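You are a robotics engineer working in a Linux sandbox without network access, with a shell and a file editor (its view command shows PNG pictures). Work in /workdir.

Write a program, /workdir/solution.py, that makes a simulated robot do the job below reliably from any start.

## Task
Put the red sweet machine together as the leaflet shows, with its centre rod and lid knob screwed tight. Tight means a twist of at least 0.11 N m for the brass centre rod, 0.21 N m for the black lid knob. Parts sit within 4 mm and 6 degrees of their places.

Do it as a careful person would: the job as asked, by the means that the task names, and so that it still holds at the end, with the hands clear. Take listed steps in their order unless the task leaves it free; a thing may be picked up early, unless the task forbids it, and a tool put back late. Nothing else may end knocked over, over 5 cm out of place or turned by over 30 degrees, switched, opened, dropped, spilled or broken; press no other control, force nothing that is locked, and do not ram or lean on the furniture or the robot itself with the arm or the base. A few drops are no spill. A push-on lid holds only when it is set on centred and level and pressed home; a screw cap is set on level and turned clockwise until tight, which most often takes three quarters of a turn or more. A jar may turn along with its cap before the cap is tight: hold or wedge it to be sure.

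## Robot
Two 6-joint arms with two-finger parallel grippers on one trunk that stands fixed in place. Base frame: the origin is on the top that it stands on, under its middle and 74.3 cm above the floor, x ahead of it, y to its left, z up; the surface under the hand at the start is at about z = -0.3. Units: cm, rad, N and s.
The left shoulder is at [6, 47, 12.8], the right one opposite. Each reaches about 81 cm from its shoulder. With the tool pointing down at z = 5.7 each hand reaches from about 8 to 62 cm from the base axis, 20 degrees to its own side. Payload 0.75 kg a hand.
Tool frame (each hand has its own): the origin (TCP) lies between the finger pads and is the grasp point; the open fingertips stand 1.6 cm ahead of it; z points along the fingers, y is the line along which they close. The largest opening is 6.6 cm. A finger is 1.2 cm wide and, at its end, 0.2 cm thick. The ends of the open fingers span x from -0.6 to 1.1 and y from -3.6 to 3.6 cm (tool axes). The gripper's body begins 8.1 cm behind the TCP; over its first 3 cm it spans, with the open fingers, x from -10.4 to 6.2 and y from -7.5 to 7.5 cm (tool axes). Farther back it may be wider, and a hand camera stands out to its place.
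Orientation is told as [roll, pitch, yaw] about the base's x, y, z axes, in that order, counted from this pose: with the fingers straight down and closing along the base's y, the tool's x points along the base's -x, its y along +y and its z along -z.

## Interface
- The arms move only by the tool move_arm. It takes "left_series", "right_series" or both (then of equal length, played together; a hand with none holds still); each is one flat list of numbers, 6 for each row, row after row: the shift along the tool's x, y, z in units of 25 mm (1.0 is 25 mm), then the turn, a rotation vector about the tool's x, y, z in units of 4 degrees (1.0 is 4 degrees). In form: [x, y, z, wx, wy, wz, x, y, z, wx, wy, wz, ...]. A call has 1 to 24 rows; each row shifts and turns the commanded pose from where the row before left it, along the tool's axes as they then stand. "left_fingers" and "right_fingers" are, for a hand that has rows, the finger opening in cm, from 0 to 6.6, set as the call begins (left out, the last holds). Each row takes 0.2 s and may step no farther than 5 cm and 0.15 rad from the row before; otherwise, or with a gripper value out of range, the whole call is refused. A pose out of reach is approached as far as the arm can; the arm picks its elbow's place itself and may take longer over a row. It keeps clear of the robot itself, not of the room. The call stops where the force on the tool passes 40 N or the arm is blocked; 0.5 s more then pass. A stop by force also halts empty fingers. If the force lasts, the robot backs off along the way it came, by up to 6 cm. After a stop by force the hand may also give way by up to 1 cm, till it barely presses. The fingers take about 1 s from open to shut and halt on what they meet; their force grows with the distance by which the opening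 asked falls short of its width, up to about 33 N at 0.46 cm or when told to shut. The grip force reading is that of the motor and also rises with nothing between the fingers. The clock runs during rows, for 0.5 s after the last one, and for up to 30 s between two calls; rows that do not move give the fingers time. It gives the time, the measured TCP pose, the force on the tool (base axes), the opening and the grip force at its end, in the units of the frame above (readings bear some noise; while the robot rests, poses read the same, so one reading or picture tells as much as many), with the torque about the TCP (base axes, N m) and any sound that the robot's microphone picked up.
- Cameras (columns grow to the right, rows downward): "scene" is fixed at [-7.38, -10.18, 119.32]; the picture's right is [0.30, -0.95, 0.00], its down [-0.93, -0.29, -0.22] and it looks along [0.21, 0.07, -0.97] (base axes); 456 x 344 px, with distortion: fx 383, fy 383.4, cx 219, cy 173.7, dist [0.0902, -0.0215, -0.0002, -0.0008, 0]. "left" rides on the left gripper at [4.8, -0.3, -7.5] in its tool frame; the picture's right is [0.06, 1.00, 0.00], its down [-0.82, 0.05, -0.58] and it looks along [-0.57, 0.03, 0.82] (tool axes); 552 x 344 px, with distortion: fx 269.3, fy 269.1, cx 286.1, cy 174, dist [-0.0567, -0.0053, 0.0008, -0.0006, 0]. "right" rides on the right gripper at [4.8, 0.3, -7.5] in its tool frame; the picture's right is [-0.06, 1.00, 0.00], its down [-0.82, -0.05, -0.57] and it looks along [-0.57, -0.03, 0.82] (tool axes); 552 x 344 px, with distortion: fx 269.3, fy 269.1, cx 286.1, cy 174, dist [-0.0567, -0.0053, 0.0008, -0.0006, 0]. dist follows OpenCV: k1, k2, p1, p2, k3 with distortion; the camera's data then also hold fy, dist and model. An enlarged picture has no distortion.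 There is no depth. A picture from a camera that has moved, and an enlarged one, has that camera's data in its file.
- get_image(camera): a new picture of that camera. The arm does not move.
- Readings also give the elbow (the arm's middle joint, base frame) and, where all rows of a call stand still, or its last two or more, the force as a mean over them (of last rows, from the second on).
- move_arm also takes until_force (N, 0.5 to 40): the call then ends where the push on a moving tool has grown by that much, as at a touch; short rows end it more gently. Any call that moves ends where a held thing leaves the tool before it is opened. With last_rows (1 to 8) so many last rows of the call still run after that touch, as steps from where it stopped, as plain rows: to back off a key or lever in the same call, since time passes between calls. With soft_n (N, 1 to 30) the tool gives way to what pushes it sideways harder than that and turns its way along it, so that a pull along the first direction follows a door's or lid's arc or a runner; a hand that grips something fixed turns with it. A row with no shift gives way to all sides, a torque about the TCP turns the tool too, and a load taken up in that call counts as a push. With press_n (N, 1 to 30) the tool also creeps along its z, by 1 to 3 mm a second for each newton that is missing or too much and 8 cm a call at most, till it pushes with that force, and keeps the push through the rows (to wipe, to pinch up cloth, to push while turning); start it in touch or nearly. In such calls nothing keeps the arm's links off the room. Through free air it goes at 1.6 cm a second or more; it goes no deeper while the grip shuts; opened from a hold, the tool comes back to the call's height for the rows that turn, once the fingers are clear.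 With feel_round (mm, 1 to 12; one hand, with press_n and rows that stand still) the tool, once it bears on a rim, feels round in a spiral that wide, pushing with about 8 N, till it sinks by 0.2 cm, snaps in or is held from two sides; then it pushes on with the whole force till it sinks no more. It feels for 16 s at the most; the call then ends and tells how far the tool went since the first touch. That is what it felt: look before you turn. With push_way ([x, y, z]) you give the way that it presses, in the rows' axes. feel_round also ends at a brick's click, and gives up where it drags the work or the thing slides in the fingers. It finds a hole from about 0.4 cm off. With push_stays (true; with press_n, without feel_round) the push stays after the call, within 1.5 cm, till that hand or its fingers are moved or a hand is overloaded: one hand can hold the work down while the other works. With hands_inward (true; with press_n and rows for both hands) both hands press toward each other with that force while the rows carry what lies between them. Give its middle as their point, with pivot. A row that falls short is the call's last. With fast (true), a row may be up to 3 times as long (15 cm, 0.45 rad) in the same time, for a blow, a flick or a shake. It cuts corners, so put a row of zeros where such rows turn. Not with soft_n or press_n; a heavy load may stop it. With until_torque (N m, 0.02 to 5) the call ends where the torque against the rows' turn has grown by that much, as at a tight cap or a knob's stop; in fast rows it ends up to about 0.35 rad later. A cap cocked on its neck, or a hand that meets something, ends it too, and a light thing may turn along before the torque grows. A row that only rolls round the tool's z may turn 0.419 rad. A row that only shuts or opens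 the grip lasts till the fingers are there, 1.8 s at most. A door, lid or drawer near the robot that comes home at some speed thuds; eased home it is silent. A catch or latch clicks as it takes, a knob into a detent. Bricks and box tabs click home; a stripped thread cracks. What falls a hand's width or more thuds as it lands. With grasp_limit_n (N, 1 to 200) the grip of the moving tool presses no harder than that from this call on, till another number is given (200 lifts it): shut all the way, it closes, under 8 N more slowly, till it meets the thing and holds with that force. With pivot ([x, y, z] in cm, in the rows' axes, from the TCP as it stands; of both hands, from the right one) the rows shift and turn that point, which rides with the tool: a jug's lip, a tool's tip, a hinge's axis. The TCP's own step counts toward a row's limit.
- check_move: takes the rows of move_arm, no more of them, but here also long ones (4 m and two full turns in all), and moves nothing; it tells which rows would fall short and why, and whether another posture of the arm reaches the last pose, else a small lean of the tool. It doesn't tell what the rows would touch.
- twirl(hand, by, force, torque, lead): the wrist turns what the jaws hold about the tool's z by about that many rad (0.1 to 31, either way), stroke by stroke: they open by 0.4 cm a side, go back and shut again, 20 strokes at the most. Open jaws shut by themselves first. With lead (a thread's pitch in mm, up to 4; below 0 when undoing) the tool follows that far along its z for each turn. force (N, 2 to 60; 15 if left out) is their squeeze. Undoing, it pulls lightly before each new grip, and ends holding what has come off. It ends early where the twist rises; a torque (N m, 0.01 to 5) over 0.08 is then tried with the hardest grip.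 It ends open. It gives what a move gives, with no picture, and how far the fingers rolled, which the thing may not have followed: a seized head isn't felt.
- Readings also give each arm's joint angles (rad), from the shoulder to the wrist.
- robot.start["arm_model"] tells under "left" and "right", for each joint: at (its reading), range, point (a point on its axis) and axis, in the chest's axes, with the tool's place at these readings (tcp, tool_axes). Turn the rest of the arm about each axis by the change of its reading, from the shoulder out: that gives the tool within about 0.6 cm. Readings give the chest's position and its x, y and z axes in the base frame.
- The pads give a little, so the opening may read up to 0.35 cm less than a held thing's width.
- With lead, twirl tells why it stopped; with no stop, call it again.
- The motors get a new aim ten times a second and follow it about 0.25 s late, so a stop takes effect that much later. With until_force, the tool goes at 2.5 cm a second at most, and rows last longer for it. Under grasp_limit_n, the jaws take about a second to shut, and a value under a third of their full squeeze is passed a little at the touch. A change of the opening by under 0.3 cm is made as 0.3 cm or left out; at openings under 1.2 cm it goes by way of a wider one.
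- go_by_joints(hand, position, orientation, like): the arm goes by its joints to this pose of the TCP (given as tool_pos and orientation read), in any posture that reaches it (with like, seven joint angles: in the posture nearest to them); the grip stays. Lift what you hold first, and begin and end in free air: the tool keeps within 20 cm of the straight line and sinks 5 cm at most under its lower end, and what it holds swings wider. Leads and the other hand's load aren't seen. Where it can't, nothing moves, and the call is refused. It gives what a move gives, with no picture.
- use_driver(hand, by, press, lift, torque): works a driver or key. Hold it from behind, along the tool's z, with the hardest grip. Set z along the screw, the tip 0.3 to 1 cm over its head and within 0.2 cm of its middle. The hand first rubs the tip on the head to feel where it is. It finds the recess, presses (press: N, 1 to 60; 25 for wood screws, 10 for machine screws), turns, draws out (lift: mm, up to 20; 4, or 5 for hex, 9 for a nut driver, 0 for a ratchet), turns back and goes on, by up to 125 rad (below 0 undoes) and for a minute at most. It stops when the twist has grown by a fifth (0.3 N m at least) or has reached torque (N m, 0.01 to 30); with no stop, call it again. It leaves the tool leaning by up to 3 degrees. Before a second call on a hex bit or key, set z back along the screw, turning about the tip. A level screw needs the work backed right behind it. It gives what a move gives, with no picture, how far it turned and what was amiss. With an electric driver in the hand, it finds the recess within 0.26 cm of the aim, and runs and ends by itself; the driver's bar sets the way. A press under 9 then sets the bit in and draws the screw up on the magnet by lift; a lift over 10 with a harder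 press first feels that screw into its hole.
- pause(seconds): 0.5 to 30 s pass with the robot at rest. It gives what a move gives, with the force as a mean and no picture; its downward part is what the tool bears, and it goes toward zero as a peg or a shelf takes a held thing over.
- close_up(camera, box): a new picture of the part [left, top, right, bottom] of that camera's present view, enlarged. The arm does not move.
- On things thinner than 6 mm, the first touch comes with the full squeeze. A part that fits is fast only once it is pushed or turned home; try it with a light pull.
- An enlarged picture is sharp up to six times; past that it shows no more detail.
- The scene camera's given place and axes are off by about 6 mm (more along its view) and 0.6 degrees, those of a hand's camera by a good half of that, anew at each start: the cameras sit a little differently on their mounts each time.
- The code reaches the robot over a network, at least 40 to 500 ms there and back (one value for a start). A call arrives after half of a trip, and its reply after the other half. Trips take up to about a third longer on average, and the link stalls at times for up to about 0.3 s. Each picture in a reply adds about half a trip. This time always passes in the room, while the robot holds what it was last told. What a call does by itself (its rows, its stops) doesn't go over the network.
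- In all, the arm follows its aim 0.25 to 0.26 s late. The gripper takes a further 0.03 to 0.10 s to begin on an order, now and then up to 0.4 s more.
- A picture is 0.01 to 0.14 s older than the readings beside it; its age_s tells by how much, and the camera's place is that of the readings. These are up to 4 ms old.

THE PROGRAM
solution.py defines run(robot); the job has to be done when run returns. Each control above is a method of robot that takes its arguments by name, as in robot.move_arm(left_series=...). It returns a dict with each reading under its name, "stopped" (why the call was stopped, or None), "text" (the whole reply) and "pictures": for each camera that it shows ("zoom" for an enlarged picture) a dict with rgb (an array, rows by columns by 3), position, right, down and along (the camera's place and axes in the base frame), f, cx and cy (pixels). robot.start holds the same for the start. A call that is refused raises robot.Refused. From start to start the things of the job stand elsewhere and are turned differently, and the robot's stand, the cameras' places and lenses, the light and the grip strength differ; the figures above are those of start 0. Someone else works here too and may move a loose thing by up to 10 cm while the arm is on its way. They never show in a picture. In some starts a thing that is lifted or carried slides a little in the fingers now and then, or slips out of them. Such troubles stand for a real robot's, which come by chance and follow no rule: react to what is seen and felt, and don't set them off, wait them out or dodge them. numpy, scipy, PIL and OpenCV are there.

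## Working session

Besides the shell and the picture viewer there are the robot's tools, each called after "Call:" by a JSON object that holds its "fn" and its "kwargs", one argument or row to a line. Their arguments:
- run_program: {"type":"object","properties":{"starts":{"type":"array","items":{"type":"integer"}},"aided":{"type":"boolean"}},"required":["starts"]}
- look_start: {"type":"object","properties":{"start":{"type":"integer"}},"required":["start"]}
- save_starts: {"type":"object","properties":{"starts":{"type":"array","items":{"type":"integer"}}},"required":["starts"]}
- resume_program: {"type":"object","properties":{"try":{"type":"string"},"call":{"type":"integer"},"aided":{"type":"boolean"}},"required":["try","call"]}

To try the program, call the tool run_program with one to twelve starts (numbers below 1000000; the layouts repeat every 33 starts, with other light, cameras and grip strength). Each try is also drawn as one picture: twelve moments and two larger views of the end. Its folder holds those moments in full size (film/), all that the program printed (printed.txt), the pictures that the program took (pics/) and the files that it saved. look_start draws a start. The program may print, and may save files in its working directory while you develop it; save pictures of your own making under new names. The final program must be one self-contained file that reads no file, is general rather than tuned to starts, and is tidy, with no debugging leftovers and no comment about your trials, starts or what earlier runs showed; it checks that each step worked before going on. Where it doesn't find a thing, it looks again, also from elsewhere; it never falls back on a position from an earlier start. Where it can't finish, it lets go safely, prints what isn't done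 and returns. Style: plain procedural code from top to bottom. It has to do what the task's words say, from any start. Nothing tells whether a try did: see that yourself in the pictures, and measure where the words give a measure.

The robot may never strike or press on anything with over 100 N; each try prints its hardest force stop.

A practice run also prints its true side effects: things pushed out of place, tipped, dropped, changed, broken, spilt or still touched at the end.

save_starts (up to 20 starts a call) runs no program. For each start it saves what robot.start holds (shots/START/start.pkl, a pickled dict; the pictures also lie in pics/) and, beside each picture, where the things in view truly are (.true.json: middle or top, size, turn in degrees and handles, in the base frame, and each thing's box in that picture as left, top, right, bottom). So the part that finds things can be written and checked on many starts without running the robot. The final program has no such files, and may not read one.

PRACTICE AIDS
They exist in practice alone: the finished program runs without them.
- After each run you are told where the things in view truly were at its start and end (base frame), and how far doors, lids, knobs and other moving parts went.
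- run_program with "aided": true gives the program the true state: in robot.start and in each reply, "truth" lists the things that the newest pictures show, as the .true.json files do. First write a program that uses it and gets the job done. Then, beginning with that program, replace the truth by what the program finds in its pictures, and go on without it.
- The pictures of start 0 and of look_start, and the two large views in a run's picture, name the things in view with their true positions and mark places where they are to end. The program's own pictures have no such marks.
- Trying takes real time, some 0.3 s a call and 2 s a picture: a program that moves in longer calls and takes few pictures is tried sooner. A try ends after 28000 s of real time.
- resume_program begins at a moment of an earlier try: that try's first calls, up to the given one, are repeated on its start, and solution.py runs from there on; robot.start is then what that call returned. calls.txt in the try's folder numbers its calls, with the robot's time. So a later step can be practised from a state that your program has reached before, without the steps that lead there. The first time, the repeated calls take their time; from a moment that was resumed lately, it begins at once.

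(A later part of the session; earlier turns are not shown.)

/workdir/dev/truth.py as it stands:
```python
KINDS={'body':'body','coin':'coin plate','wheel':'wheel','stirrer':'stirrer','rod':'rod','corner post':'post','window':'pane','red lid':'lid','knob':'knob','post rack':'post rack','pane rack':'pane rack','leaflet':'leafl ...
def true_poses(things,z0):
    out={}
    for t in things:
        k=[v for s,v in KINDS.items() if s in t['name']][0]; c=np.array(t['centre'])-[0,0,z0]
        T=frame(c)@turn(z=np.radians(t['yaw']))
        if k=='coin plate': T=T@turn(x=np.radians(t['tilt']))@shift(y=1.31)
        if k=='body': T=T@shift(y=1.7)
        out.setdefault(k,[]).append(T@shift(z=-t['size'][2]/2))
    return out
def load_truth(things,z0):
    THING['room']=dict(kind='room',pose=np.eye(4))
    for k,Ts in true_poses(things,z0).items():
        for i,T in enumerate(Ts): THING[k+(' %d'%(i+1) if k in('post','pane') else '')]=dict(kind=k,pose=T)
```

```bash
cd /workdir; ls; ls dev | head -100; wc -l dev/s*_*.py
```

```text
dev
pics
runs
shots
solution.py
start0
a.py
aided.py
b.py
build.py
c1.py
cal_off.pkl
dbg.py
dr.py
ds.py
e1.py
e10.py
e11.py
e12.py
e2.py
e3.py
e4.py
e5.py
e6.py
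e7.py
e8.py
e9.py
e_lib.py
ed.py
f1.py
kin.py
lg.py
m1.py
m2.py
m3.py
m4.py
m5.py
m6.py
mem.sh
mem.txt
mock.py
mock.txt
mont.py
none.py
o1.txt
o2.txt
off.py
off7.py
old
old36
p1.py
pn.py
posts.py
s1_geom.py
s2_plan.py
s3_motion.py
s4_vision.py
s5_calib.py
s6_find.py
s7_job.py
s8_screw.py
s9_main.py
sc.py
st.py
t1.py
t2.py
t3.py
t4.py
top1.pkl
top12.pkl
top15.pkl
top18.pkl
top21.pkl
top24.pkl
top3.pkl
top31.pkl
top32.pkl
top5.pkl
truth.py
v1.py
vis0.py
  323 dev/s1_geom.py
  279 dev/s2_plan.py
  207 dev/s3_motion.py
  335 dev/s4_vision.py
  134 dev/s5_calib.py
  261 dev/s6_find.py
  248 dev/s7_job.py
   92 dev/s8_screw.py
   69 dev/s9_main.py
 1948 total
```

```bash
cd /workdir/dev; cat build.py; cat s1_geom.py
```

```text
"""build.py [test.py [state.pkl]] -> ../solution.py"""
import sys,base64,os,glob
d=os.path.dirname(os.path.abspath(__file__))
src=''.join(open(f).read() for f in sorted(glob.glob(d+'/s[0-9]_*.py'))).rstrip()+'\n'
if len(sys.argv)>1:
    src+=open(d+'/truth.py').read()+open(d+'/dbg.py').read()
    src+='STATE=%r\n'%(base64.b64encode(open(sys.argv[2],'rb').read()) if len(sys.argv)>2 else None)+open(d+'/'+sys.argv[1]).read()
open(d+'/../solution.py','w').write(src); compile(src,'solution.py','exec')
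"""Assemble the sweet machine in the order of its leaflet.

Lengths are in cm and poses are 4 x 4 matrices. The world frame is the base frame with z = 0 on the table.
"""
from functools import cache

import cv2
import numpy as np
from scipy.optimize import least_squares
from scipy.spatial.transform import Rotation

HANDS = ("left", "right")
OTHER = {"left": "right", "right": "left"}
ARM = {}  # per hand: joint readings, joint command, opening, calibration and what it holds
THING = {}  # per thing: its kind and its pose
SCENE = {}  # lens and pose of the fixed camera
DICE = np.random.default_rng(0)  # draws viewpoints and detours


# ---------------------------------------------------------------- poses

def rot(vector):
    return cv2.Rodrigues(np.asarray(vector, float))[0]


def rotvec(R):
    return Rotation.from_matrix(R[:3, :3]).as_rotvec()


def frame(p=(0, 0, 0), R=np.eye(3)):
    T = np.eye(4)
    T[:3, :3], T[:3, 3] = R, p
    return T


def shift(x=0.0, y=0.0, z=0.0):
    return frame((x, y, z))


def turn(x=0.0, y=0.0, z=0.0):
    return frame(R=rot((x, y, z)))


def twist(six):
    return frame(six[:3], rot(six[3:6]))


def inv(T):
    return frame(-T[:3, :3].T @ T[:3, 3], T[:3, :3].T)


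def apply(T, points):
    return np.asarray(points, float) @ T[:3, :3].T + T[:3, 3]


def unit(v):
    return v / np.maximum(np.linalg.norm(v, axis=-1, keepdims=True), 1e-9)


def between(A, B, share):
    return frame(A[:3, 3] + share * (B[:3, 3] - A[:3, 3]), A[:3, :3] @ rot(share * rotvec(inv(A) @ B)))


def apart(A, B):
    """Distance and angle between two poses."""
    return np.linalg.norm(A[:3, 3] - B[:3, 3]), np.linalg.norm(rotvec(inv(A) @ B))


def yaw_of(T):
    return np.arctan2(T[1, 0], T[0, 0])


def circle(count):
    return np.arange(count) * 2 * np.pi / count


def lattice(x, y, z, pitch):
    axes = [pitch * np.arange(-round(half / pitch), round(half / pitch) + 1) for half in (x, y, z)]
    return np.stack(np.meshgrid(*axes), -1).reshape(-1, 3)


# ---------------------------------------------------------------- arms

DOWN = frame(R=np.diag([-1.0, 1.0, -1.0]))
UPPER_ARM, FOREARM, WRIST, ELBOW_BEND = 30.585, 30.0, 19.97, 0.196
FINGERTIP, OPEN = 1.6, 6.6
SHOULDER = {"left": shift(6, 47, 12.8), "right": shift(6, -47, 12.8)}
MIRROR = {"left": np.array([-1, 1, 1, -1, 1, -1]), "right": np.ones(6)}
LOWEST = np.array([-2.2, -1.6, 0.44, -2.6, 0.12, -2.9])
HIGHEST = np.array([2.2, 1.10, 2.90, 2.6, 2.08, 2.9])


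def chain(q):
    """Tool pose, joint points and joint axes, seen from the shoulder."""
    waist = rot((0, 0, q[0]))
    elbow = waist @ (np.sin(q[1] + ELBOW_BEND), 0, np.cos(q[1] + ELBOW_BEND)) * UPPER_ARM
    forearm = waist @ rot((0, q[1] + q[2], 0))
    wrist = elbow + forearm[:, 2] * FOREARM
    rolled = forearm @ rot((0, 0, q[3]))
    R = rolled @ rot((0, q[4], 0)) @ rot((0, 0, q[5]))
    points = np.array([(0, 0, 0), (0, 0, 0), elbow, wrist, wrist, wrist])
    axes = np.array([(0, 0, 1), waist[:, 1], waist[:, 1], forearm[:, 2], rolled[:, 1], R[:, 2]])
    return frame(wrist + R[:, 2] * WRIST, R), points, axes


def jacobian(q):
    T, points, axes = chain(q)
    return np.vstack([np.cross(axes, T[:3, 3] - points).T, axes.T])


def set_calibration(hand, values):
    """values: six joint offsets, the error of the camera's mount and the error of the shoulder's place."""
    arm = ARM[hand]
    arm.update(calibration=values, offset=values[:6], eye=arm["mount"] @ twist(values[6:12]),
               base=SHOULDER[hand] @ twist(values[12:]))


def tool(hand, q=None):
    """Where the tool truly is at these joint readings."""
    arm = ARM[hand]
    return arm["base"] @ chain((arm["q"] if q is None else q) + arm["offset"])[0]


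def joints(hand, T):
    """The joint readings that put the tool at T, or None if it is out of reach."""
    T = inv(ARM[hand]["base"]) @ T
    wrist = T[:3, 3] - T[:3, 2] * WRIST
    cosine = (wrist @ wrist - UPPER_ARM ** 2 - FOREARM ** 2) / (2 * UPPER_ARM * FOREARM)
    if abs(cosine) >= 1:
        return None
    bend = np.arccos(cosine)
    lean = np.arctan2(np.hypot(*wrist[:2]), wrist[2]) - np.arctan2(FOREARM * np.sin(bend), UPPER_ARM + FOREARM * cosine)
    waist = np.arctan2(wrist[1], wrist[0])
    M = (rot((0, 0, waist)) @ rot((0, lean + bend, 0))).T @ T[:3, :3]
    q = [waist, lean - ELBOW_BEND, bend + ELBOW_BEND, np.arctan2(M[1, 2], M[0, 2]),
         np.arccos(np.clip(M[2, 2], -1, 1)), np.arctan2(M[2, 1], -M[2, 0])]
    return q - ARM[hand]["offset"]


def free_hand(point):
    """The empty hand that is nearer to the point."""
    return min(HANDS, key=lambda hand: (bool(ARM[hand]["held"]), np.linalg.norm(SHOULDER[hand][:3, 3] - point)))


def wrist_radius(q):
    """How far the wrist is from the first joint's axis. Close to it, a pose of the tool no longer settles the posture."""
    return UPPER_ARM * np.sin(q[1] + ELBOW_BEND) + FOREARM * np.sin(q[1] + q[2])


def reach(hand, T, spare=0.0):
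    """Like joints, but only for sound postures within the joints' ranges."""
    q = joints(hand, T)
    return q if q is not None and (q > LOWEST + spare).all() and (q < HIGHEST - spare).all() and wrist_radius(q) > 8 else None


# ---------------------------------------------------------------- shapes

def box(half_x, half_y, bottom, top, x=0.0, y=0.0):
    return (x, y, (bottom + top) / 2, half_x, half_y, (top - bottom) / 2, 0)


def cylinder(radius, bottom, top, x=0.0, y=0.0):
    return (x, y, (bottom + top) / 2, radius, radius, (top - bottom) / 2, 1)


# Each shape stands on its origin. The body's origin is under its spindle, and its front faces -y.
DECK, WELL, SPINDLE_TOP, SOCKET = 10.5, 8.7, 13.7, 5.2
POST_LENGTH, PANE_HEIGHT = 12.8, 10.9
CORNERS = [(1, 1), (-1, 1), (-1, -1), (1, -1)]
SHAPE = {
    "body": [box(7.8, 9.5, 0, 1.2, y=-1.7), box(6.7, 6.7, 1.2, WELL), cylinder(0.36, WELL, SPINDLE_TOP),
             box(6.7, 1.4, WELL, DECK, y=5.3), box(6.7, 1.4, WELL, DECK, y=-5.3),
             box(1.4, 6.7, WELL, DECK, x=5.3), box(1.4, 6.7, WELL, DECK, x=-5.3),
             box(0.28, 0.6, 4.7, 9.45, 3.33, -7.3), box(0.28, 0.6, 4.7, 9.45, -3.33, -7.3),
             box(3.0, 2.0, 1.2, 3.0, y=-8.8)],
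    "coin plate": [box(2.95, 0.29, 0, 5.5), box(1.1, 0.9, 1.4, 3.6, y=-1.2), box(2.1, 0.4, 2.1, 3.0, y=-2.5)],
    "wheel": [cylinder(3.75, 0, 1), cylinder(1.19, 1, 2.4)],
    "stirrer": [cylinder(1.19, 0, 1.4), box(3.4, 0.17, 0.08, 0.42), box(0.17, 3.4, 0.08, 0.42)],
    "rod": [cylinder(1.08, 0, 1.5), cylinder(0.68, 1.5, 5.5), cylinder(0.98, 5.5, 8.3), cylinder(0.36, 8.3, 12)],
    "post": [box(0.8, 0.8, 0, POST_LENGTH)],
    "pane": [box(4.75, 0.15, 0, PANE_HEIGHT)],
    "lid": [box(6.6, 6.6, 0, 1.2), cylinder(1.8, 1.2, 2.8)],
    "knob": [cylinder(1.56, 0, 1.8)],
    "post rack": [box(6, 10, 0, 2)],
    "pane rack": [box(6.2, 10, 0, 2.6)],
    "leaflet": [box(21, 0.6, 0, 0.3 + 1.99 * i, y=1.15 * i - 9.1) for i in range(14)],
    "clutter": [box(36, 70, 0, 14, 30)],  # stands for all that has not been found yet
    "room": [cylinder(6.4, 0, 8, -2.6), cylinder(3.5, 0, 90, -3), box(5, 100, 0, 100, 80), box(100, 5, 0, 100, y=70.5)]
            + [cylinder(8, 0, 12, 6, y) for y in (-47, 47)] + [box(17, 11, 0, 1.5, 0, y) for y in (-47, 47)],
}
SHAPE = {kind: np.array(solids, float) for kind, solids in (SHAPE | {"front": SHAPE["body"]}).items()}


def kind_of(name):
    return THING[name]["kind"]


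def holder(name):
    return next((hand for hand in HANDS if ARM[hand]["held"] == name), None)


def pose_of(name):
    hand = holder(name)
    return tool(hand) @ ARM[hand]["grip"] if hand else THING[name]["pose"]


def set_pose(name, T):
    hand = holder(name)
    THING[name]["pose"] = T
    if hand:
        ARM[hand]["grip"] = inv(tool(hand)) @ T


def bounding_ball(solids):
    low, high = (solids[:, :3] - solids[:, 3:6]).min(0), (solids[:, :3] + solids[:, 3:6]).max(0)
    return (low + high) / 2, np.linalg.norm(high - low) / 2


BOUNDS = {kind: bounding_ball(solids) for kind, solids in SHAPE.items()}


def middle_of(kind):
    return BOUNDS[kind][0]


def distance_to(kind, T, points):
    """Signed distance from each point to a shape at pose T."""
    solids = SHAPE[kind]
    local = apply(inv(T), points)[:, None] - solids[:, :3]
    out = np.abs(local) - solids[:, 3:6]
    is_round = solids[:, 6] > 0
    out[:, is_round, 0] = np.hypot(local[:, is_round, 0], local[:, is_round, 1]) - solids[is_round, 3]
    out[:, is_round, 1] = -99
    return (np.linalg.norm(np.maximum(out, 0), axis=2) + np.minimum(out.max(2), 0)).min(1)


def skin_of(kind, pitch):
    """Points spread over the surface of a shape."""
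    points = []
    for solid in SHAPE[kind]:
        axes = [np.linspace(-1, 1, int(2 * half / pitch) + 2) for half in solid[3:6]]
        grid = np.stack(np.meshgrid(*axes), -1).reshape(-1, 3)
        grid = grid[np.abs(grid).max(1) == 1]
        if solid[6]:
            grid[:, :2] = unit(grid[:, :2]) * np.abs(grid[:, :2]).max(1, keepdims=True)
        points.append(solid[:3] + grid * solid[3:6])
    return np.vstack(points)


SKIN = {kind: skin_of(kind, 7 if kind == "leaflet" else 1.3) for kind in SHAPE if kind not in ("room", "clutter")}


def points_of(name):
    return apply(pose_of(name), SKIN[kind_of(name)])


def finger_section(depth):
    """Half width, inner face and outer face of a shut finger, that far behind its tip."""
    return 0.6 + 2.1 * min(depth / 6.6, 1), 0.08 * depth, 0.2 + 2.45 * min(depth / 5.6, 1)


def gripper_balls():
    """Balls that fill the shut gripper: x, y, z, radius, and the side to which each moves on opening."""
    balls = [(4.8, 0, -7.7, 1.4, 0), (3, 0, -8.4, 0.9, 0), (-9.5, 0, -11.6, 2.9, 0), (-6, 0, -12.6, 2.3, 0),
             (-1, 0, -12.5, 3.8, 0), (-0.5, 0, -16.5, 4.2, 0), (0, 0, -20, 4.2, 0)]
    balls += [(x, y, -8.6, 1.8, 0) for x in (-1.3, 1.0) for y in np.linspace(-6.4, 6.4, 8)]
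    for depth in (0.12, 0.6, 1.2, 1.9, 2.7, 3.6, 4.6, 5.8, 7.2):
        half, inner, outer = finger_section(depth)
        radius = (outer - inner) / 2
        balls += [(x * (half - 0.8 * radius), side * (inner + radius), FINGERTIP - depth, radius, side)
                  for x in (-1, -0.33, 0.33, 1) for side in (-1, 1)]
    return np.array(balls)


GRIPPER = gripper_balls()


def hand_balls(T, width):
    centres = GRIPPER[:, :3] + np.outer(GRIPPER[:, 4], (0, width / 2, 0))
    return apply(T, centres), GRIPPER[:, 3]


def arm_balls(hand, q=None, width=None):
    arm = ARM[hand]
    T, points, _ = chain((arm["q"] if q is None else q) + arm["offset"])
    centres, radii = hand_balls(arm["base"] @ T, arm["width"] if width is None else width)
    shares = np.linspace(0, 1, 8)[:, None]
    links = np.vstack([points[2] * shares[4:], points[2] + (points[3] - points[2]) * shares[1:7]])
    return np.vstack([centres, apply(arm["base"], links)]), np.r_[radii, 4.5, 5, 5.5, 5.5, 5, 4, 3.5, 3.5, 3.5, 3.5]


def free_space(points, ignore=()):
    """Distance from each point to the table and to what stands on it."""
    held = [arm["held"] for arm in ARM.values()]
    nearest = points[:, 2]
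    for name, thing in THING.items():
        if thing["pose"] is not None and name not in ignore and name not in held:
            nearest = np.minimum(nearest, distance_to(thing["kind"], thing["pose"], points))
    return nearest


def load_points(hand, q=None):
    arm = ARM[hand]
    return apply(tool(hand, q) @ arm["grip"], SKIN[THING[arm["held"]]["kind"]]) if arm["held"] else np.zeros((0, 3))


def with_load(hand, q=None, width=None):
    centres, radii = arm_balls(hand, q, width)
    load = load_points(hand, q)
    return np.vstack([centres, load]), np.r_[radii, np.full(len(load), 0.3)]


def gap_between(first, second):
    squares = (first[0] ** 2).sum(1)[:, None] + (second[0] ** 2).sum(1) - 2 * first[0] @ second[0].T
    return (np.sqrt(np.maximum(squares, 0)) - first[1][:, None] - second[1]).min()


def clearance(hand, q, width=None):
    """Smallest gap between the arm with its load and everything else."""
    centres, radii = with_load(hand, q, width)
    return min((free_space(centres) - radii).min(), gap_between((centres, radii), with_load(OTHER[hand])) - 1)
```

```bash
cd /workdir/dev; cat s2_plan.py s3_motion.py
```

```text
# ---------------------------------------------------------------- where the parts go, and how they are held

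POST_TOP = WELL + POST_LENGTH
THREAD = 0.5  # how far the rod and the knob sink as they are screwed on
ROD_TOP, LID_FOOT = 24.6, 20.7

# Per kind, in the leaflet's order: the height of its foot when set in place, how far above that it first meets
# its seat, the number of turns at which it looks alike, and how far above its place the fingers let it go.
SEAT = {
    "coin plate": (5.0, 4.4, 1, 1.8),
    "wheel": (WELL, SPINDLE_TOP - WELL, 3, 0),
    "stirrer": (WELL + 2.4, SPINDLE_TOP - WELL - 2.4, 4, 0),
    "rod": (SPINDLE_TOP - 0.6, 0.6, 24, 0),
    "post": (WELL, DECK - WELL, 4, 0),
    "pane": (DECK, POST_TOP - DECK, 2, 0),
    "lid": (LID_FOOT, ROD_TOP - LID_FOOT, 4, 0),
    "knob": (ROD_TOP - 0.6, 0.6, 24, 0),
}
# How each part may rest on the table. The coin plate leans on its lower edge and its handle.
RESTING = {kind: [np.eye(4)] for kind in SHAPE} | {
    "coin plate": [shift(z=0.29 * np.sin(0.7)) @ turn(x=0.7)],
    "rod": [np.eye(4), shift(z=1.08) @ turn(x=np.pi / 2 + 0.015)],
    "post": [shift(z=0.8) @ turn(x=np.pi / 2)],
    "pane": [shift(z=0.15) @ turn(x=np.pi / 2)],
}
TALL = ("rod", "post", "pane")  # apt to topple, so they change hands in the air
HUBBED = ("wheel", "stirrer", "lid")  # held by a hub with 16 flats, which rolls till two of them lie on the pads
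HOVER = 1.4


def places(kind):
    """The poses, in the body's frame, that parts of this kind have in the finished machine."""
    height = SEAT[kind][0]
    if kind == "post":
        return [shift(x * SOCKET, y * SOCKET, height) for x, y in CORNERS]
    if kind == "pane":
        return [turn(z=angle) @ shift(0, SOCKET, height) for angle in circle(4)]
    return [shift(0, -7.08 if kind == "coin plate" else 0, height)]


def nearest_goal(kind, place, T):
    """Of the alike turns in which a part fills its place, the one nearest to the pose T."""
    return min((place @ turn(z=angle) for angle in circle(SEAT[kind][2])), key=lambda goal: apart(pose_of("body") @ goal, T)[1])


def misfit(kind, A, B):
    """How far any point of a part moves between two poses."""
    return np.linalg.norm(apply(A, SKIN[kind]) - apply(B, SKIN[kind]), axis=1).max()


def pinch(point, yaw, tilt, width, cost):
    """A grasp whose fingers bear on the point, a little behind their tips. Its pose is the tool's, seen from the part."""
    pose = frame(point) @ turn(z=yaw) @ turn(y=-np.radians(tilt)) @ DOWN @ shift(z=0.6 - FINGERTIP)
    return dict(pose=pose, width=width, opening=min(width + 1.8, OPEN), tilt=tilt, cost=cost + (tilt / 40) ** 2)


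def pinches(kind):
    tilts = (0, 8, -8, 16, -16, 25, -25, 35, -35, 45, -45, 55)
    steep = tilts + (-55, 65, -65, 78, -78, 90, -90)
    if kind == "coin plate":
        return [pinch((0, 0, 4.7), yaw + np.pi / 2, tilt, 5.9, 0) for yaw in circle(2) for tilt in tilts]
    if kind == "post":
        return [pinch((0, 0, z), yaw, tilt, 1.6, abs(z - 9.5) / 5 + 2 * (z < 5))
                for z in (3, 8, 9.5, 11.3) for yaw in circle(4) for tilt in steep]
    if kind == "pane":
        return [pinch((x, 0, z), yaw, tilt, 0.3, abs(z - 8.6) / 5 + abs(x) / 5) for x in (0, -2, 2) for z in (7, 8.6, 9.8)
                for yaw in circle(2) for tilt in steep]
    if kind == "rod":
        return [pinch((0, 0, z), yaw, tilt, width, cost) for z, width, cost, count in ((6.5, 1.96, 0, 24), (0.8, 2.16, 3, 12))
                for yaw in circle(count) for tilt in steep]
    holds = {"wheel": [(1.75, 2.36, 0)], "stirrer": [(0.85, 2.36, 0), (1.25, 2.36, 1)], "lid": [(2.05, 3.5, 0)], "knob": [(0.9, 3.1, 0)]}
    return [pinch((0, 0, height + min(abs(tilt), 35) / 150), yaw, tilt, width, cost)
            for height, width, cost in holds[kind] for yaw in circle(16 if kind in HUBBED else 24) for tilt in tilts]


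def fits_hand(kind, grasp):
    """Whether nothing but the pads touches the part."""
    centres, radii = hand_balls(grasp["pose"], grasp["width"] + 0.3)
    gaps = distance_to(kind, np.eye(4), centres) - radii
    return gaps.min() > 0.08 and gaps[GRIPPER[:, 4] == 0].min() > 0.5


def back_off(kind, pose):
    """How far the tool draws back along its axis till the fingertips are well clear of the part."""
    points = apply(inv(pose), SKIN[kind])
    return FINGERTIP + 2.0 - points[np.abs(points[:, 0]) < 2.2, 2].min(initial=FINGERTIP)


GRASPS = {kind: [dict(grasp, away=back_off(kind, grasp["pose"])) for grasp in pinches(kind) if fits_hand(kind, grasp)]
          for kind in SEAT}


# ---------------------------------------------------------------- choosing hands and grasps

def cheapest(options, extra_cost, leeway=0.15):
    """Within leeway, the option with the least sum of its own cost (its first item) and a slow, non-negative extra cost."""
    best, least = None, np.inf
    for option in sorted(options, key=lambda option: option[0]):
        if option[0] >= least - leeway:
            break
        cost = option[0] + extra_cost(*option[1:])
        if cost < least:
            best, least = (cost,) + tuple(option[1:]), cost
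    return best


def cost_of(option):
    return option[0] if option else np.inf


def strain(hand, poses):
    """A cost for running through these tool poses in one posture: infinite if the arm can't."""
    cost, before = 0, None
    for T in poses:
        q = reach(hand, T, 0.02)
        if q is None or (before is not None and np.abs(q - before).max() > 1.2):
            return np.inf
        cost = max(cost, 4 * max(0, 0.7 - q[2], 2 * (q[2] - 2.65)) + 4 * max(0, 0.5 - q[4]) + 3 * max(0, q[4] - 1.95))
        before = q
    return cost


def squeeze(hand, poses, width, name, least=0.25):
    """A cost for the lack of room around the hand at these tool poses: infinite if it would touch."""
    gap = np.inf
    for T in poses:
        centres, radii = arm_balls(hand, joints(hand, T), width)
        gaps = free_space(centres, (name,)) - radii
        gaps += np.where(radii < 0.3, 0.6 * (gaps >= centres[:, 2] - radii), -0.3 * (radii > 1.3))
        if gaps.min() < least or (centres[:, 2] - radii).min() < 0.1:
            return np.inf
        gap = min(gap, gaps.min())
    return 2 * max(0, 0.8 - gap)


def pick_poses(kind, T, grasp):
    """The tool at the part, half way and all the way back from it, and with the part lifted."""
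    at = T @ grasp["pose"]
    lift = {"pane": 4.0, "post": 3.5}.get(kind, 3.0)
    if np.hypot(*(T - THING["body"]["pose"])[:2, 3]) < 8.5:
        lift = max(lift, SEAT[kind][0] + hover_height(kind) - T[2, 3])
    return [at, at @ shift(z=-grasp["away"] / 2), at @ shift(z=-grasp["away"]), shift(z=lift) @ at]


def hover_height(kind):
    foot, entry, _, _ = SEAT[kind]
    return max(entry, DECK - foot) + HOVER


def place_poses(kind, goal, grasp):
    """The tool over the seat, half way down, right down, where it lets go, and drawn back."""
    at = THING["body"]["pose"] @ goal @ grasp["pose"]
    top, short = hover_height(kind), SEAT[kind][3]
    low = shift(z=short) @ at
    return [shift(z=top) @ at, shift(z=(top + short) / 2) @ at, at, low, low @ shift(z=1.2 - grasp["away"])]


def pick_room(name, T, hand, grasp, least=0.25):
    sunk = min(apply(T, SKIN[kind_of(name)])[:, 2].min(), 0)  # a part may be seen a little below the table
    return squeeze(hand, pick_poses(kind_of(name), shift(z=-sunk) @ T, grasp), grasp["opening"], name, least)


def ways_to_hold(name):
    """(cost, hand, grasp) for the hold that a hand has on the part, or else for each grasp that is within reach."""
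    hand, kind = holder(name), kind_of(name)
    if hand:
        return [(0, hand, ARM[hand]["grasp"])]
    ways = []
    for grasp in GRASPS[kind]:
        repetition = sum(max(0, 0.7 - apart(grasp["pose"], tried)[1]) for tried in THING[name]["tried"])
        ways += [(strain(hand, pick_poses(kind, pose_of(name), grasp)) + grasp["cost"] + repetition, hand, grasp) for hand in HANDS]
    return [way for way in ways if way[0] < np.inf]


def room_to_hold(name, hand, grasp):
    return 0 if holder(name) else pick_room(name, pose_of(name), hand, grasp)


def goals_in_reach(kind, place, hand, grasp):
    """(cost, goal) for each of the alike turns in which this hold can bring the part to its place."""
    goals = [place @ turn(z=angle) for angle in circle(SEAT[kind][2])]
    ways = [(strain(hand, place_poses(kind, goal, grasp)), goal) for goal in goals]
    return [way for way in ways if way[0] < np.inf]


def best_goal(name, place, hand, grasp):
    def room(goal):
        poses = place_poses(kind_of(name), goal, grasp)
        return max(squeeze(hand, poses[3:], min(grasp["width"] + 0.8, OPEN), name, 0.1),
                   squeeze(hand, [poses[i] for i in (3, 1, 0)], grasp["width"] - 0.1, name, 0.15))

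    return cheapest(goals_in_reach(kind_of(name), place, hand, grasp), room)


def ways_to_place(kind, place):
    """(cost, hand, grasp) for each hold with which the place is within reach."""
    ways = [(min(map(cost_of, goals_in_reach(kind, place, hand, grasp)), default=np.inf) + grasp["cost"], hand, grasp)
            for hand in HANDS for grasp in GRASPS[kind]]
    return [way for way in ways if way[0] < np.inf]


def plan_direct(name, place):
    """The best (cost, hand, grasp) that takes the part to its place in one grasp, or None."""
    def extra_cost(hand, grasp):
        cost = cost_of(best_goal(name, place, hand, grasp))
        return cost + room_to_hold(name, hand, grasp) if cost < np.inf else cost

    return cheapest(ways_to_hold(name), extra_cost)


def free_spots(name):
    """Resting poses on clear parts of the table."""
    spots = lattice(18, 36, 0, 6) + (26, 0, 0)
    room = np.min([distance_to(thing["kind"], thing["pose"], spots + (0, 0, 1)) for other, thing in THING.items()
                   if other != name and thing["pose"] is not None], axis=0)
    rest = RESTING[kind_of(name)][0]
    rest = frame(apply(rest, middle_of(kind_of(name))) * (-1, -1, 0)) @ rest
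    size = np.linalg.norm(apply(rest, SKIN[kind_of(name)])[:, :2], axis=1).max()
    return [frame(spot) @ turn(z=yaw) @ rest for spot in spots[np.argsort(-room)][:(room > size + 2).sum()] for yaw in circle(8)]


def meeting_poses():
    """Poses in the air, beside the machine, at which a part may change hands."""
    body = THING["body"]["pose"][:3, 3]
    return [frame(spot) @ turn(z=yaw) @ turn(y=lean) @ shift(z=-8) for lean in (0, -0.6, 0.6)
            for spot in lattice(8, 20, 0, 8) + (27, 0, 27) if np.hypot(*(spot - body)[:2]) > 14 for yaw in circle(12)]


def hands_agree(giving, taking):
    """Whether two hands can hold a part by these grasps, and come and go, without meeting."""
    return all(gap_between(hand_balls(giving["pose"] @ shift(z=-first), giving["opening"]),
                           hand_balls(taking["pose"] @ shift(z=-second), taking["opening"])) > 0.8
               for first, second in ((0, 0), (3, 0), (0, 3)))


def plan_two_grasps(name, place):
    """The best (hand, grasp, pose between, second hand, second grasp) by way of the table or the other hand, or None.

    Without a place, any second grasp will do.
    """
    kind = kind_of(name)
    in_air = kind in TALL
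    stops = meeting_poses() if in_air else free_spots(name)
    firsts = ways_to_hold(name)
    seconds = [(g["cost"], hand, g) for hand in HANDS for g in GRASPS[kind]] if place is None else ways_to_place(kind, place)
    ways = firsts + seconds

    @cache
    def room_at_end(i):
        if i < len(firsts):
            return room_to_hold(name, *ways[i][1:])
        return 0 if place is None else cost_of(best_goal(name, place, *ways[i][1:]))

    @cache
    def strains(i):
        return np.array([strain(ways[i][1], pick_poses(kind, stop, ways[i][2])) for stop in stops])

    def room_between(stop, holds):
        cost = sum(pick_room(name, stop, hand, grasp, 2.5 if in_air else 0.6) for _, hand, grasp in holds)
        if in_air and cost < np.inf:
            arms = [arm_balls(hand, joints(hand, stop @ grasp["pose"]), grasp["opening"]) for _, hand, grasp in holds]
            if gap_between(*arms) < 0.7 or free_space(apply(stop, SKIN[kind]), (name,)).min() < 3:
                return np.inf
        return cost

    @cache
    def best_stop(i, j):
        return cheapest([(cost, stop, (ways[i], ways[j])) for cost, stop in zip(strains(i) + strains(j), stops)], room_between, 0.5)

    def extra_cost(i, j):
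        if room_at_end(i) == np.inf or room_at_end(j) == np.inf or (in_air and not hands_agree(ways[i][2], ways[j][2])):
            return np.inf
        return room_at_end(i) + room_at_end(j) + cost_of(best_stop(i, j))

    best = cheapest([(ways[i][0] + ways[j][0], i, j) for i in range(len(firsts)) for j in range(len(firsts), len(ways))
                     if ways[i][1] != ways[j][1] or not in_air], extra_cost, 0.8)
    return best and ways[best[1]][1:] + (best_stop(*best[1:])[1],) + ways[best[2]][1:]


# ---------------------------------------------------------------- moving

class Trouble(Exception):
    """A step did not work out."""


PARKED = np.array([0, -0.55, 1.55, 0, 1.95, 0])
STIFFNESS = np.array([4300, 26500, 22700, 7800, 3700, 1000])  # N cm per rad


def take_readings(reply):
    """Joint readings are coarse; the finer reading of the TCP sharpens them."""
    for hand, arm in ARM.items():
        if hand + "_tool_pos" in reply:
            q = np.delete(reply[hand + "_joint angles"], 2) * MIRROR[hand]
            J = jacobian(q)[:3]
            miss = reply[hand + "_tool_pos"] - (SHOULDER[hand] @ chain(q)[0])[:3, 3]
            arm["q"] = q + J.T @ np.linalg.solve(J @ J.T + 150 * np.eye(3), miss)
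            arm["width"] = reply[hand + "_grip_width"]
    return reply


def give(q):
    """How far each joint sags under the arm's weight, and how far it trails its command while it moves."""
    T, points, axes = chain(q)
    spans = T[:3, 3] + points[3] - 2 * points
    spans[1] += points[2]
    levers = -np.cross(axes, spans)[:, 2] / 100
    return (levers * (0, 0.0165, 0.015, 0.055, 0.025, 0),
            np.abs(levers) * (0, 0.0117, 0.0115, 0, 0, 0) + (0.0018, 0.0001, 0.0001, 0.0015, 0.0023, 0.003))


def anchor(robot, hand):
    """Make the commanded pose known, by sending the arm to where it stands. Calls of relative steps add up small errors."""
    arm = ARM[hand]
    command = arm["q"] - give(arm["q"])[0]
    T = SHOULDER[hand] @ chain(command)[0]
    try:
        take_readings(robot.go_by_joints(hand=hand, position=T[:3, 3].tolist(),
                                         orientation=Rotation.from_matrix((T @ DOWN)[:3, :3]).as_euler("xyz").tolist(),
                                         like=np.insert(command * MIRROR[hand], 2, 0).tolist()))
        arm.update(command=command, calls=0)
    except robot.Refused as refusal:
        print(f"The {hand} arm goes on by relative steps:", refusal)


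def play(robot, hand, commands, **options):
    """Send joint commands as rows of tool steps, and check that the arm follows and keeps its load."""
    arm = ARM[hand]
    for first in range(0, len(commands), 24):
        rows = []
        for command in commands[first:first + 24]:
            step = inv(chain(arm["command"])[0]) @ chain(command)[0]
            rows += (step[:3, 3] / 2.5).tolist() + (np.degrees(rotvec(step)) / 4).tolist()
            arm["command"] = command
        try:
            reply = take_readings(robot.move_arm(**{hand + "_series": rows}, **options))
        except robot.Refused as refusal:
            reply = {"stopped": refusal}
        lag = apart(tool(hand), tool(hand, arm["command"] + give(arm["q"])[0]))[0]
        stopped = reply["stopped"] or (lag > 3.5 and "it fell short of its aim")
        arm["calls"] += 1
        if stopped:
            arm.update(command=arm["q"], calls=np.inf)
        if arm["held"] and ("left the tool" in str(stopped) or arm["width"] < 0.06):
            name = arm["held"]
            THING[name].update(pose=pose_of(name), lost=True)
            arm["held"] = None
            raise Trouble(f"the {name} has slipped out of the fingers")
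        if stopped:
            THING["body"]["lost"] = True
            raise Trouble(f"the {hand} arm stopped: {stopped}")
    return reply


def follow(robot, hand, path, press=0.0, **options):
    """Run through joint readings, leading each joint by what it loses to weight and friction. press is a push downward in N."""
    arm = ARM[hand]
    if arm["calls"] > 15 and not press:
        anchor(robot, hand)
    start = turning_point = arm["q"]
    commands = []
    for q in path:
        sag, friction = give(q)
        push = -press * jacobian(q)[2] / STIFFNESS
        moved = np.abs(q - turning_point) > 0.0008
        arm["way"] = np.where(moved, np.sign(q - turning_point), np.where(np.abs(push) > 0.001, np.sign(push), arm["way"]))
        turning_point = np.where(moved, q, turning_point)
        commands.append(q - sag + arm["way"] * friction * arm["drag"] + arm["trim"] + push)
    reply = play(robot, hand, commands, **options)
    if not press:
        lag = 0.15 * (np.abs(path[-1] - start) > 0.02) * np.clip(path[-1] - arm["q"], -0.006, 0.006)
        arm["trim"] = np.clip(arm["trim"] + lag, -0.008, 0.008)
        arm["drag"] = np.clip(arm["drag"] + lag * arm["way"] / friction, 0.7, 1.3)
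    return reply


def line(hand, A, B, pace):
    distance, angle = apart(A, B)
    count = int(max(distance / pace, angle / min(0.12, 0.1 * pace))) + 1
    path = [joints(hand, between(A, B, (i + 1) / count)) for i in range(count)]
    if any(q is None for q in path) or np.abs(np.diff([joints(hand, A)] + path, axis=0)).max() > 1:
        raise Trouble(f"a straight move of the {hand} hand is out of reach")
    return path


def glide(robot, hand, *poses, pace=1.0, **options):
    """Move the tool along straight lines, by at most pace per row."""
    stops = (tool(hand),) + poses
    return follow(robot, hand, [q for A, B in zip(stops, poses) for q in line(hand, A, B, pace)], **options)


def nudge(robot, hand, step):
    """Shift the command without turning it. A tiny roll to and fro makes the arm take up even the smallest step."""
    now = tool(hand, ARM[hand]["command"])
    commands = line(hand, now, frame(step) @ now, 0.3)
    return play(robot, hand, commands + [commands[-1] + (0, 0, 0, 0, 0, 0.0014), commands[-1]])


def settle(robot, hand, T, within=0.1):
    """Bring the fingertips closely to their place, without forcing them there."""
    for limit in (1.3, 1.1, 0.9, 0.9, 0.9):
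        miss = apply(T, (0, 0, 1)) - apply(tool(hand), (0, 0, 1))
        if np.abs(miss).max() < within:
            return
        if np.abs(miss).max() > limit:
            raise Trouble(f"something is in the way of the {hand} hand")
        nudge(robot, hand, miss * (0.6, 0.6, 0.9))


def set_fingers(robot, hand, width, rows=3, **options):
    return play(robot, hand, [ARM[hand]["command"]] * rows, **{hand + "_fingers": float(min(width, OPEN))}, **options)


def joint_steps(a, b, pace):
    """Postures on the straight way from a to b, such that nothing moves much farther than pace between them."""
    probes = [chain(a + (b - a) * share)[0] for share in np.linspace(0, 1, 5)]
    length = 4 * max(max(distance, 28 * angle) for distance, angle in map(apart, probes, probes[1:]))
    count = int(max(length, 15 * np.abs(b - a).max()) / pace) + 1
    return [a + (b - a) * (i + 1) / count for i in range(count)]


def route(hand, goal, margins=(2.5, 1.5)):
    """Postures that lead to the goal clear of everything, by the widest of these margins that can be kept. Or None."""
    start = ARM[hand]["q"]
    ends = [(tool(hand, q), clearance(hand, q) - 0.15) for q in (start, goal)]
    checked = {}

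    def is_free(q):
        T = tool(hand, q)
        needed = min(margins[0], *(gap + 0.2 * max(0, apart(T, end)[0] - 3) for end, gap in ends))
        return wrist_radius(q) > 5 and clearance(hand, q) >= needed

    def is_open(a, b):
        key = a.tobytes() + b.tobytes()
        if key not in checked:
            steps = joint_steps(a, b, 2.0)
            checked[key] = all(map(is_free, steps[::-4] + steps))
        return checked[key]

    def exits(q):
        T = tool(hand, q)
        lifts = [shift(z=z) for z in (3, 7, 14)] + [shift(*DICE.uniform(-z, z, 2), z) for z in (5, 10)]
        moved = [joints(hand, pose) for pose in [lift @ T for lift in lifts] + [T @ shift(z=-6)]]
        raised = [q - (0, angle, 0, 0, -angle, 0) for angle in (0.15, 0.35)]
        inside = [np.clip(p, LOWEST, HIGHEST) for p in moved + raised if p is not None]
        return [p for p in inside if np.abs(p - q).max() < 1 and is_open(q, p)]

    if is_open(start, goal):
        return [goal]
    outs, ins = [[]] + [[q] for q in exits(start)], [[]] + [[q] for q in exits(goal)]
    middles = [[], [PARKED], ARM[hand]["trail"]]
    for _ in range(30):
        q = start + (goal - start) * DICE.uniform(0, 1, 6)
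        q[:3] += DICE.uniform((-0.4, -0.8, -0.5), (0.4, 0, 0.5))
        middles.append([np.clip(q, LOWEST, HIGHEST)])
    paths = [[start] + out + middle + back + [goal] for out in outs for middle in middles for back in ins]
    for path in sorted(paths, key=lambda p: np.linalg.norm(np.diff(p, axis=0) * (3, 3, 2, 1, 1, 1), axis=1).sum()):
        if all(map(is_open, path, path[1:])):
            return path[1:]
    return route(hand, goal, margins[1:]) if margins[1:] else None


def travel(robot, hand, goal, stops=None):
    """Go to a posture through free air, by these stops if its route is known."""
    arm = ARM[hand]
    if goal is None:
        raise Trouble(f"a pose is out of the {hand} arm's reach")
    if np.abs(goal - arm["q"]).max() < 0.02:
        return
    stops = stops or route(hand, goal)
    if not stops:
        raise Trouble(f"no clear way for the {hand} arm")
    starts, path = [arm["q"]] + stops[:-1], []
    arm["trail"] = [] if goal is PARKED else starts[::-1] + arm["trail"][:8]
    for a, b in zip(starts, stops):
        steps = joint_steps(a, b, 3.0 if arm["held"] else 3.4)
        path += [(2 * a + steps[0]) / 3] + steps[:-1] + [(2 * b + ([a] + steps)[-2]) / 3, b]
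    follow(robot, hand, path)


def park(robot, hand):
    travel(robot, hand, PARKED)
    if not ARM[hand]["held"] and ARM[hand]["width"] < OPEN - 0.4:
        set_fingers(robot, hand, OPEN, 1)
```

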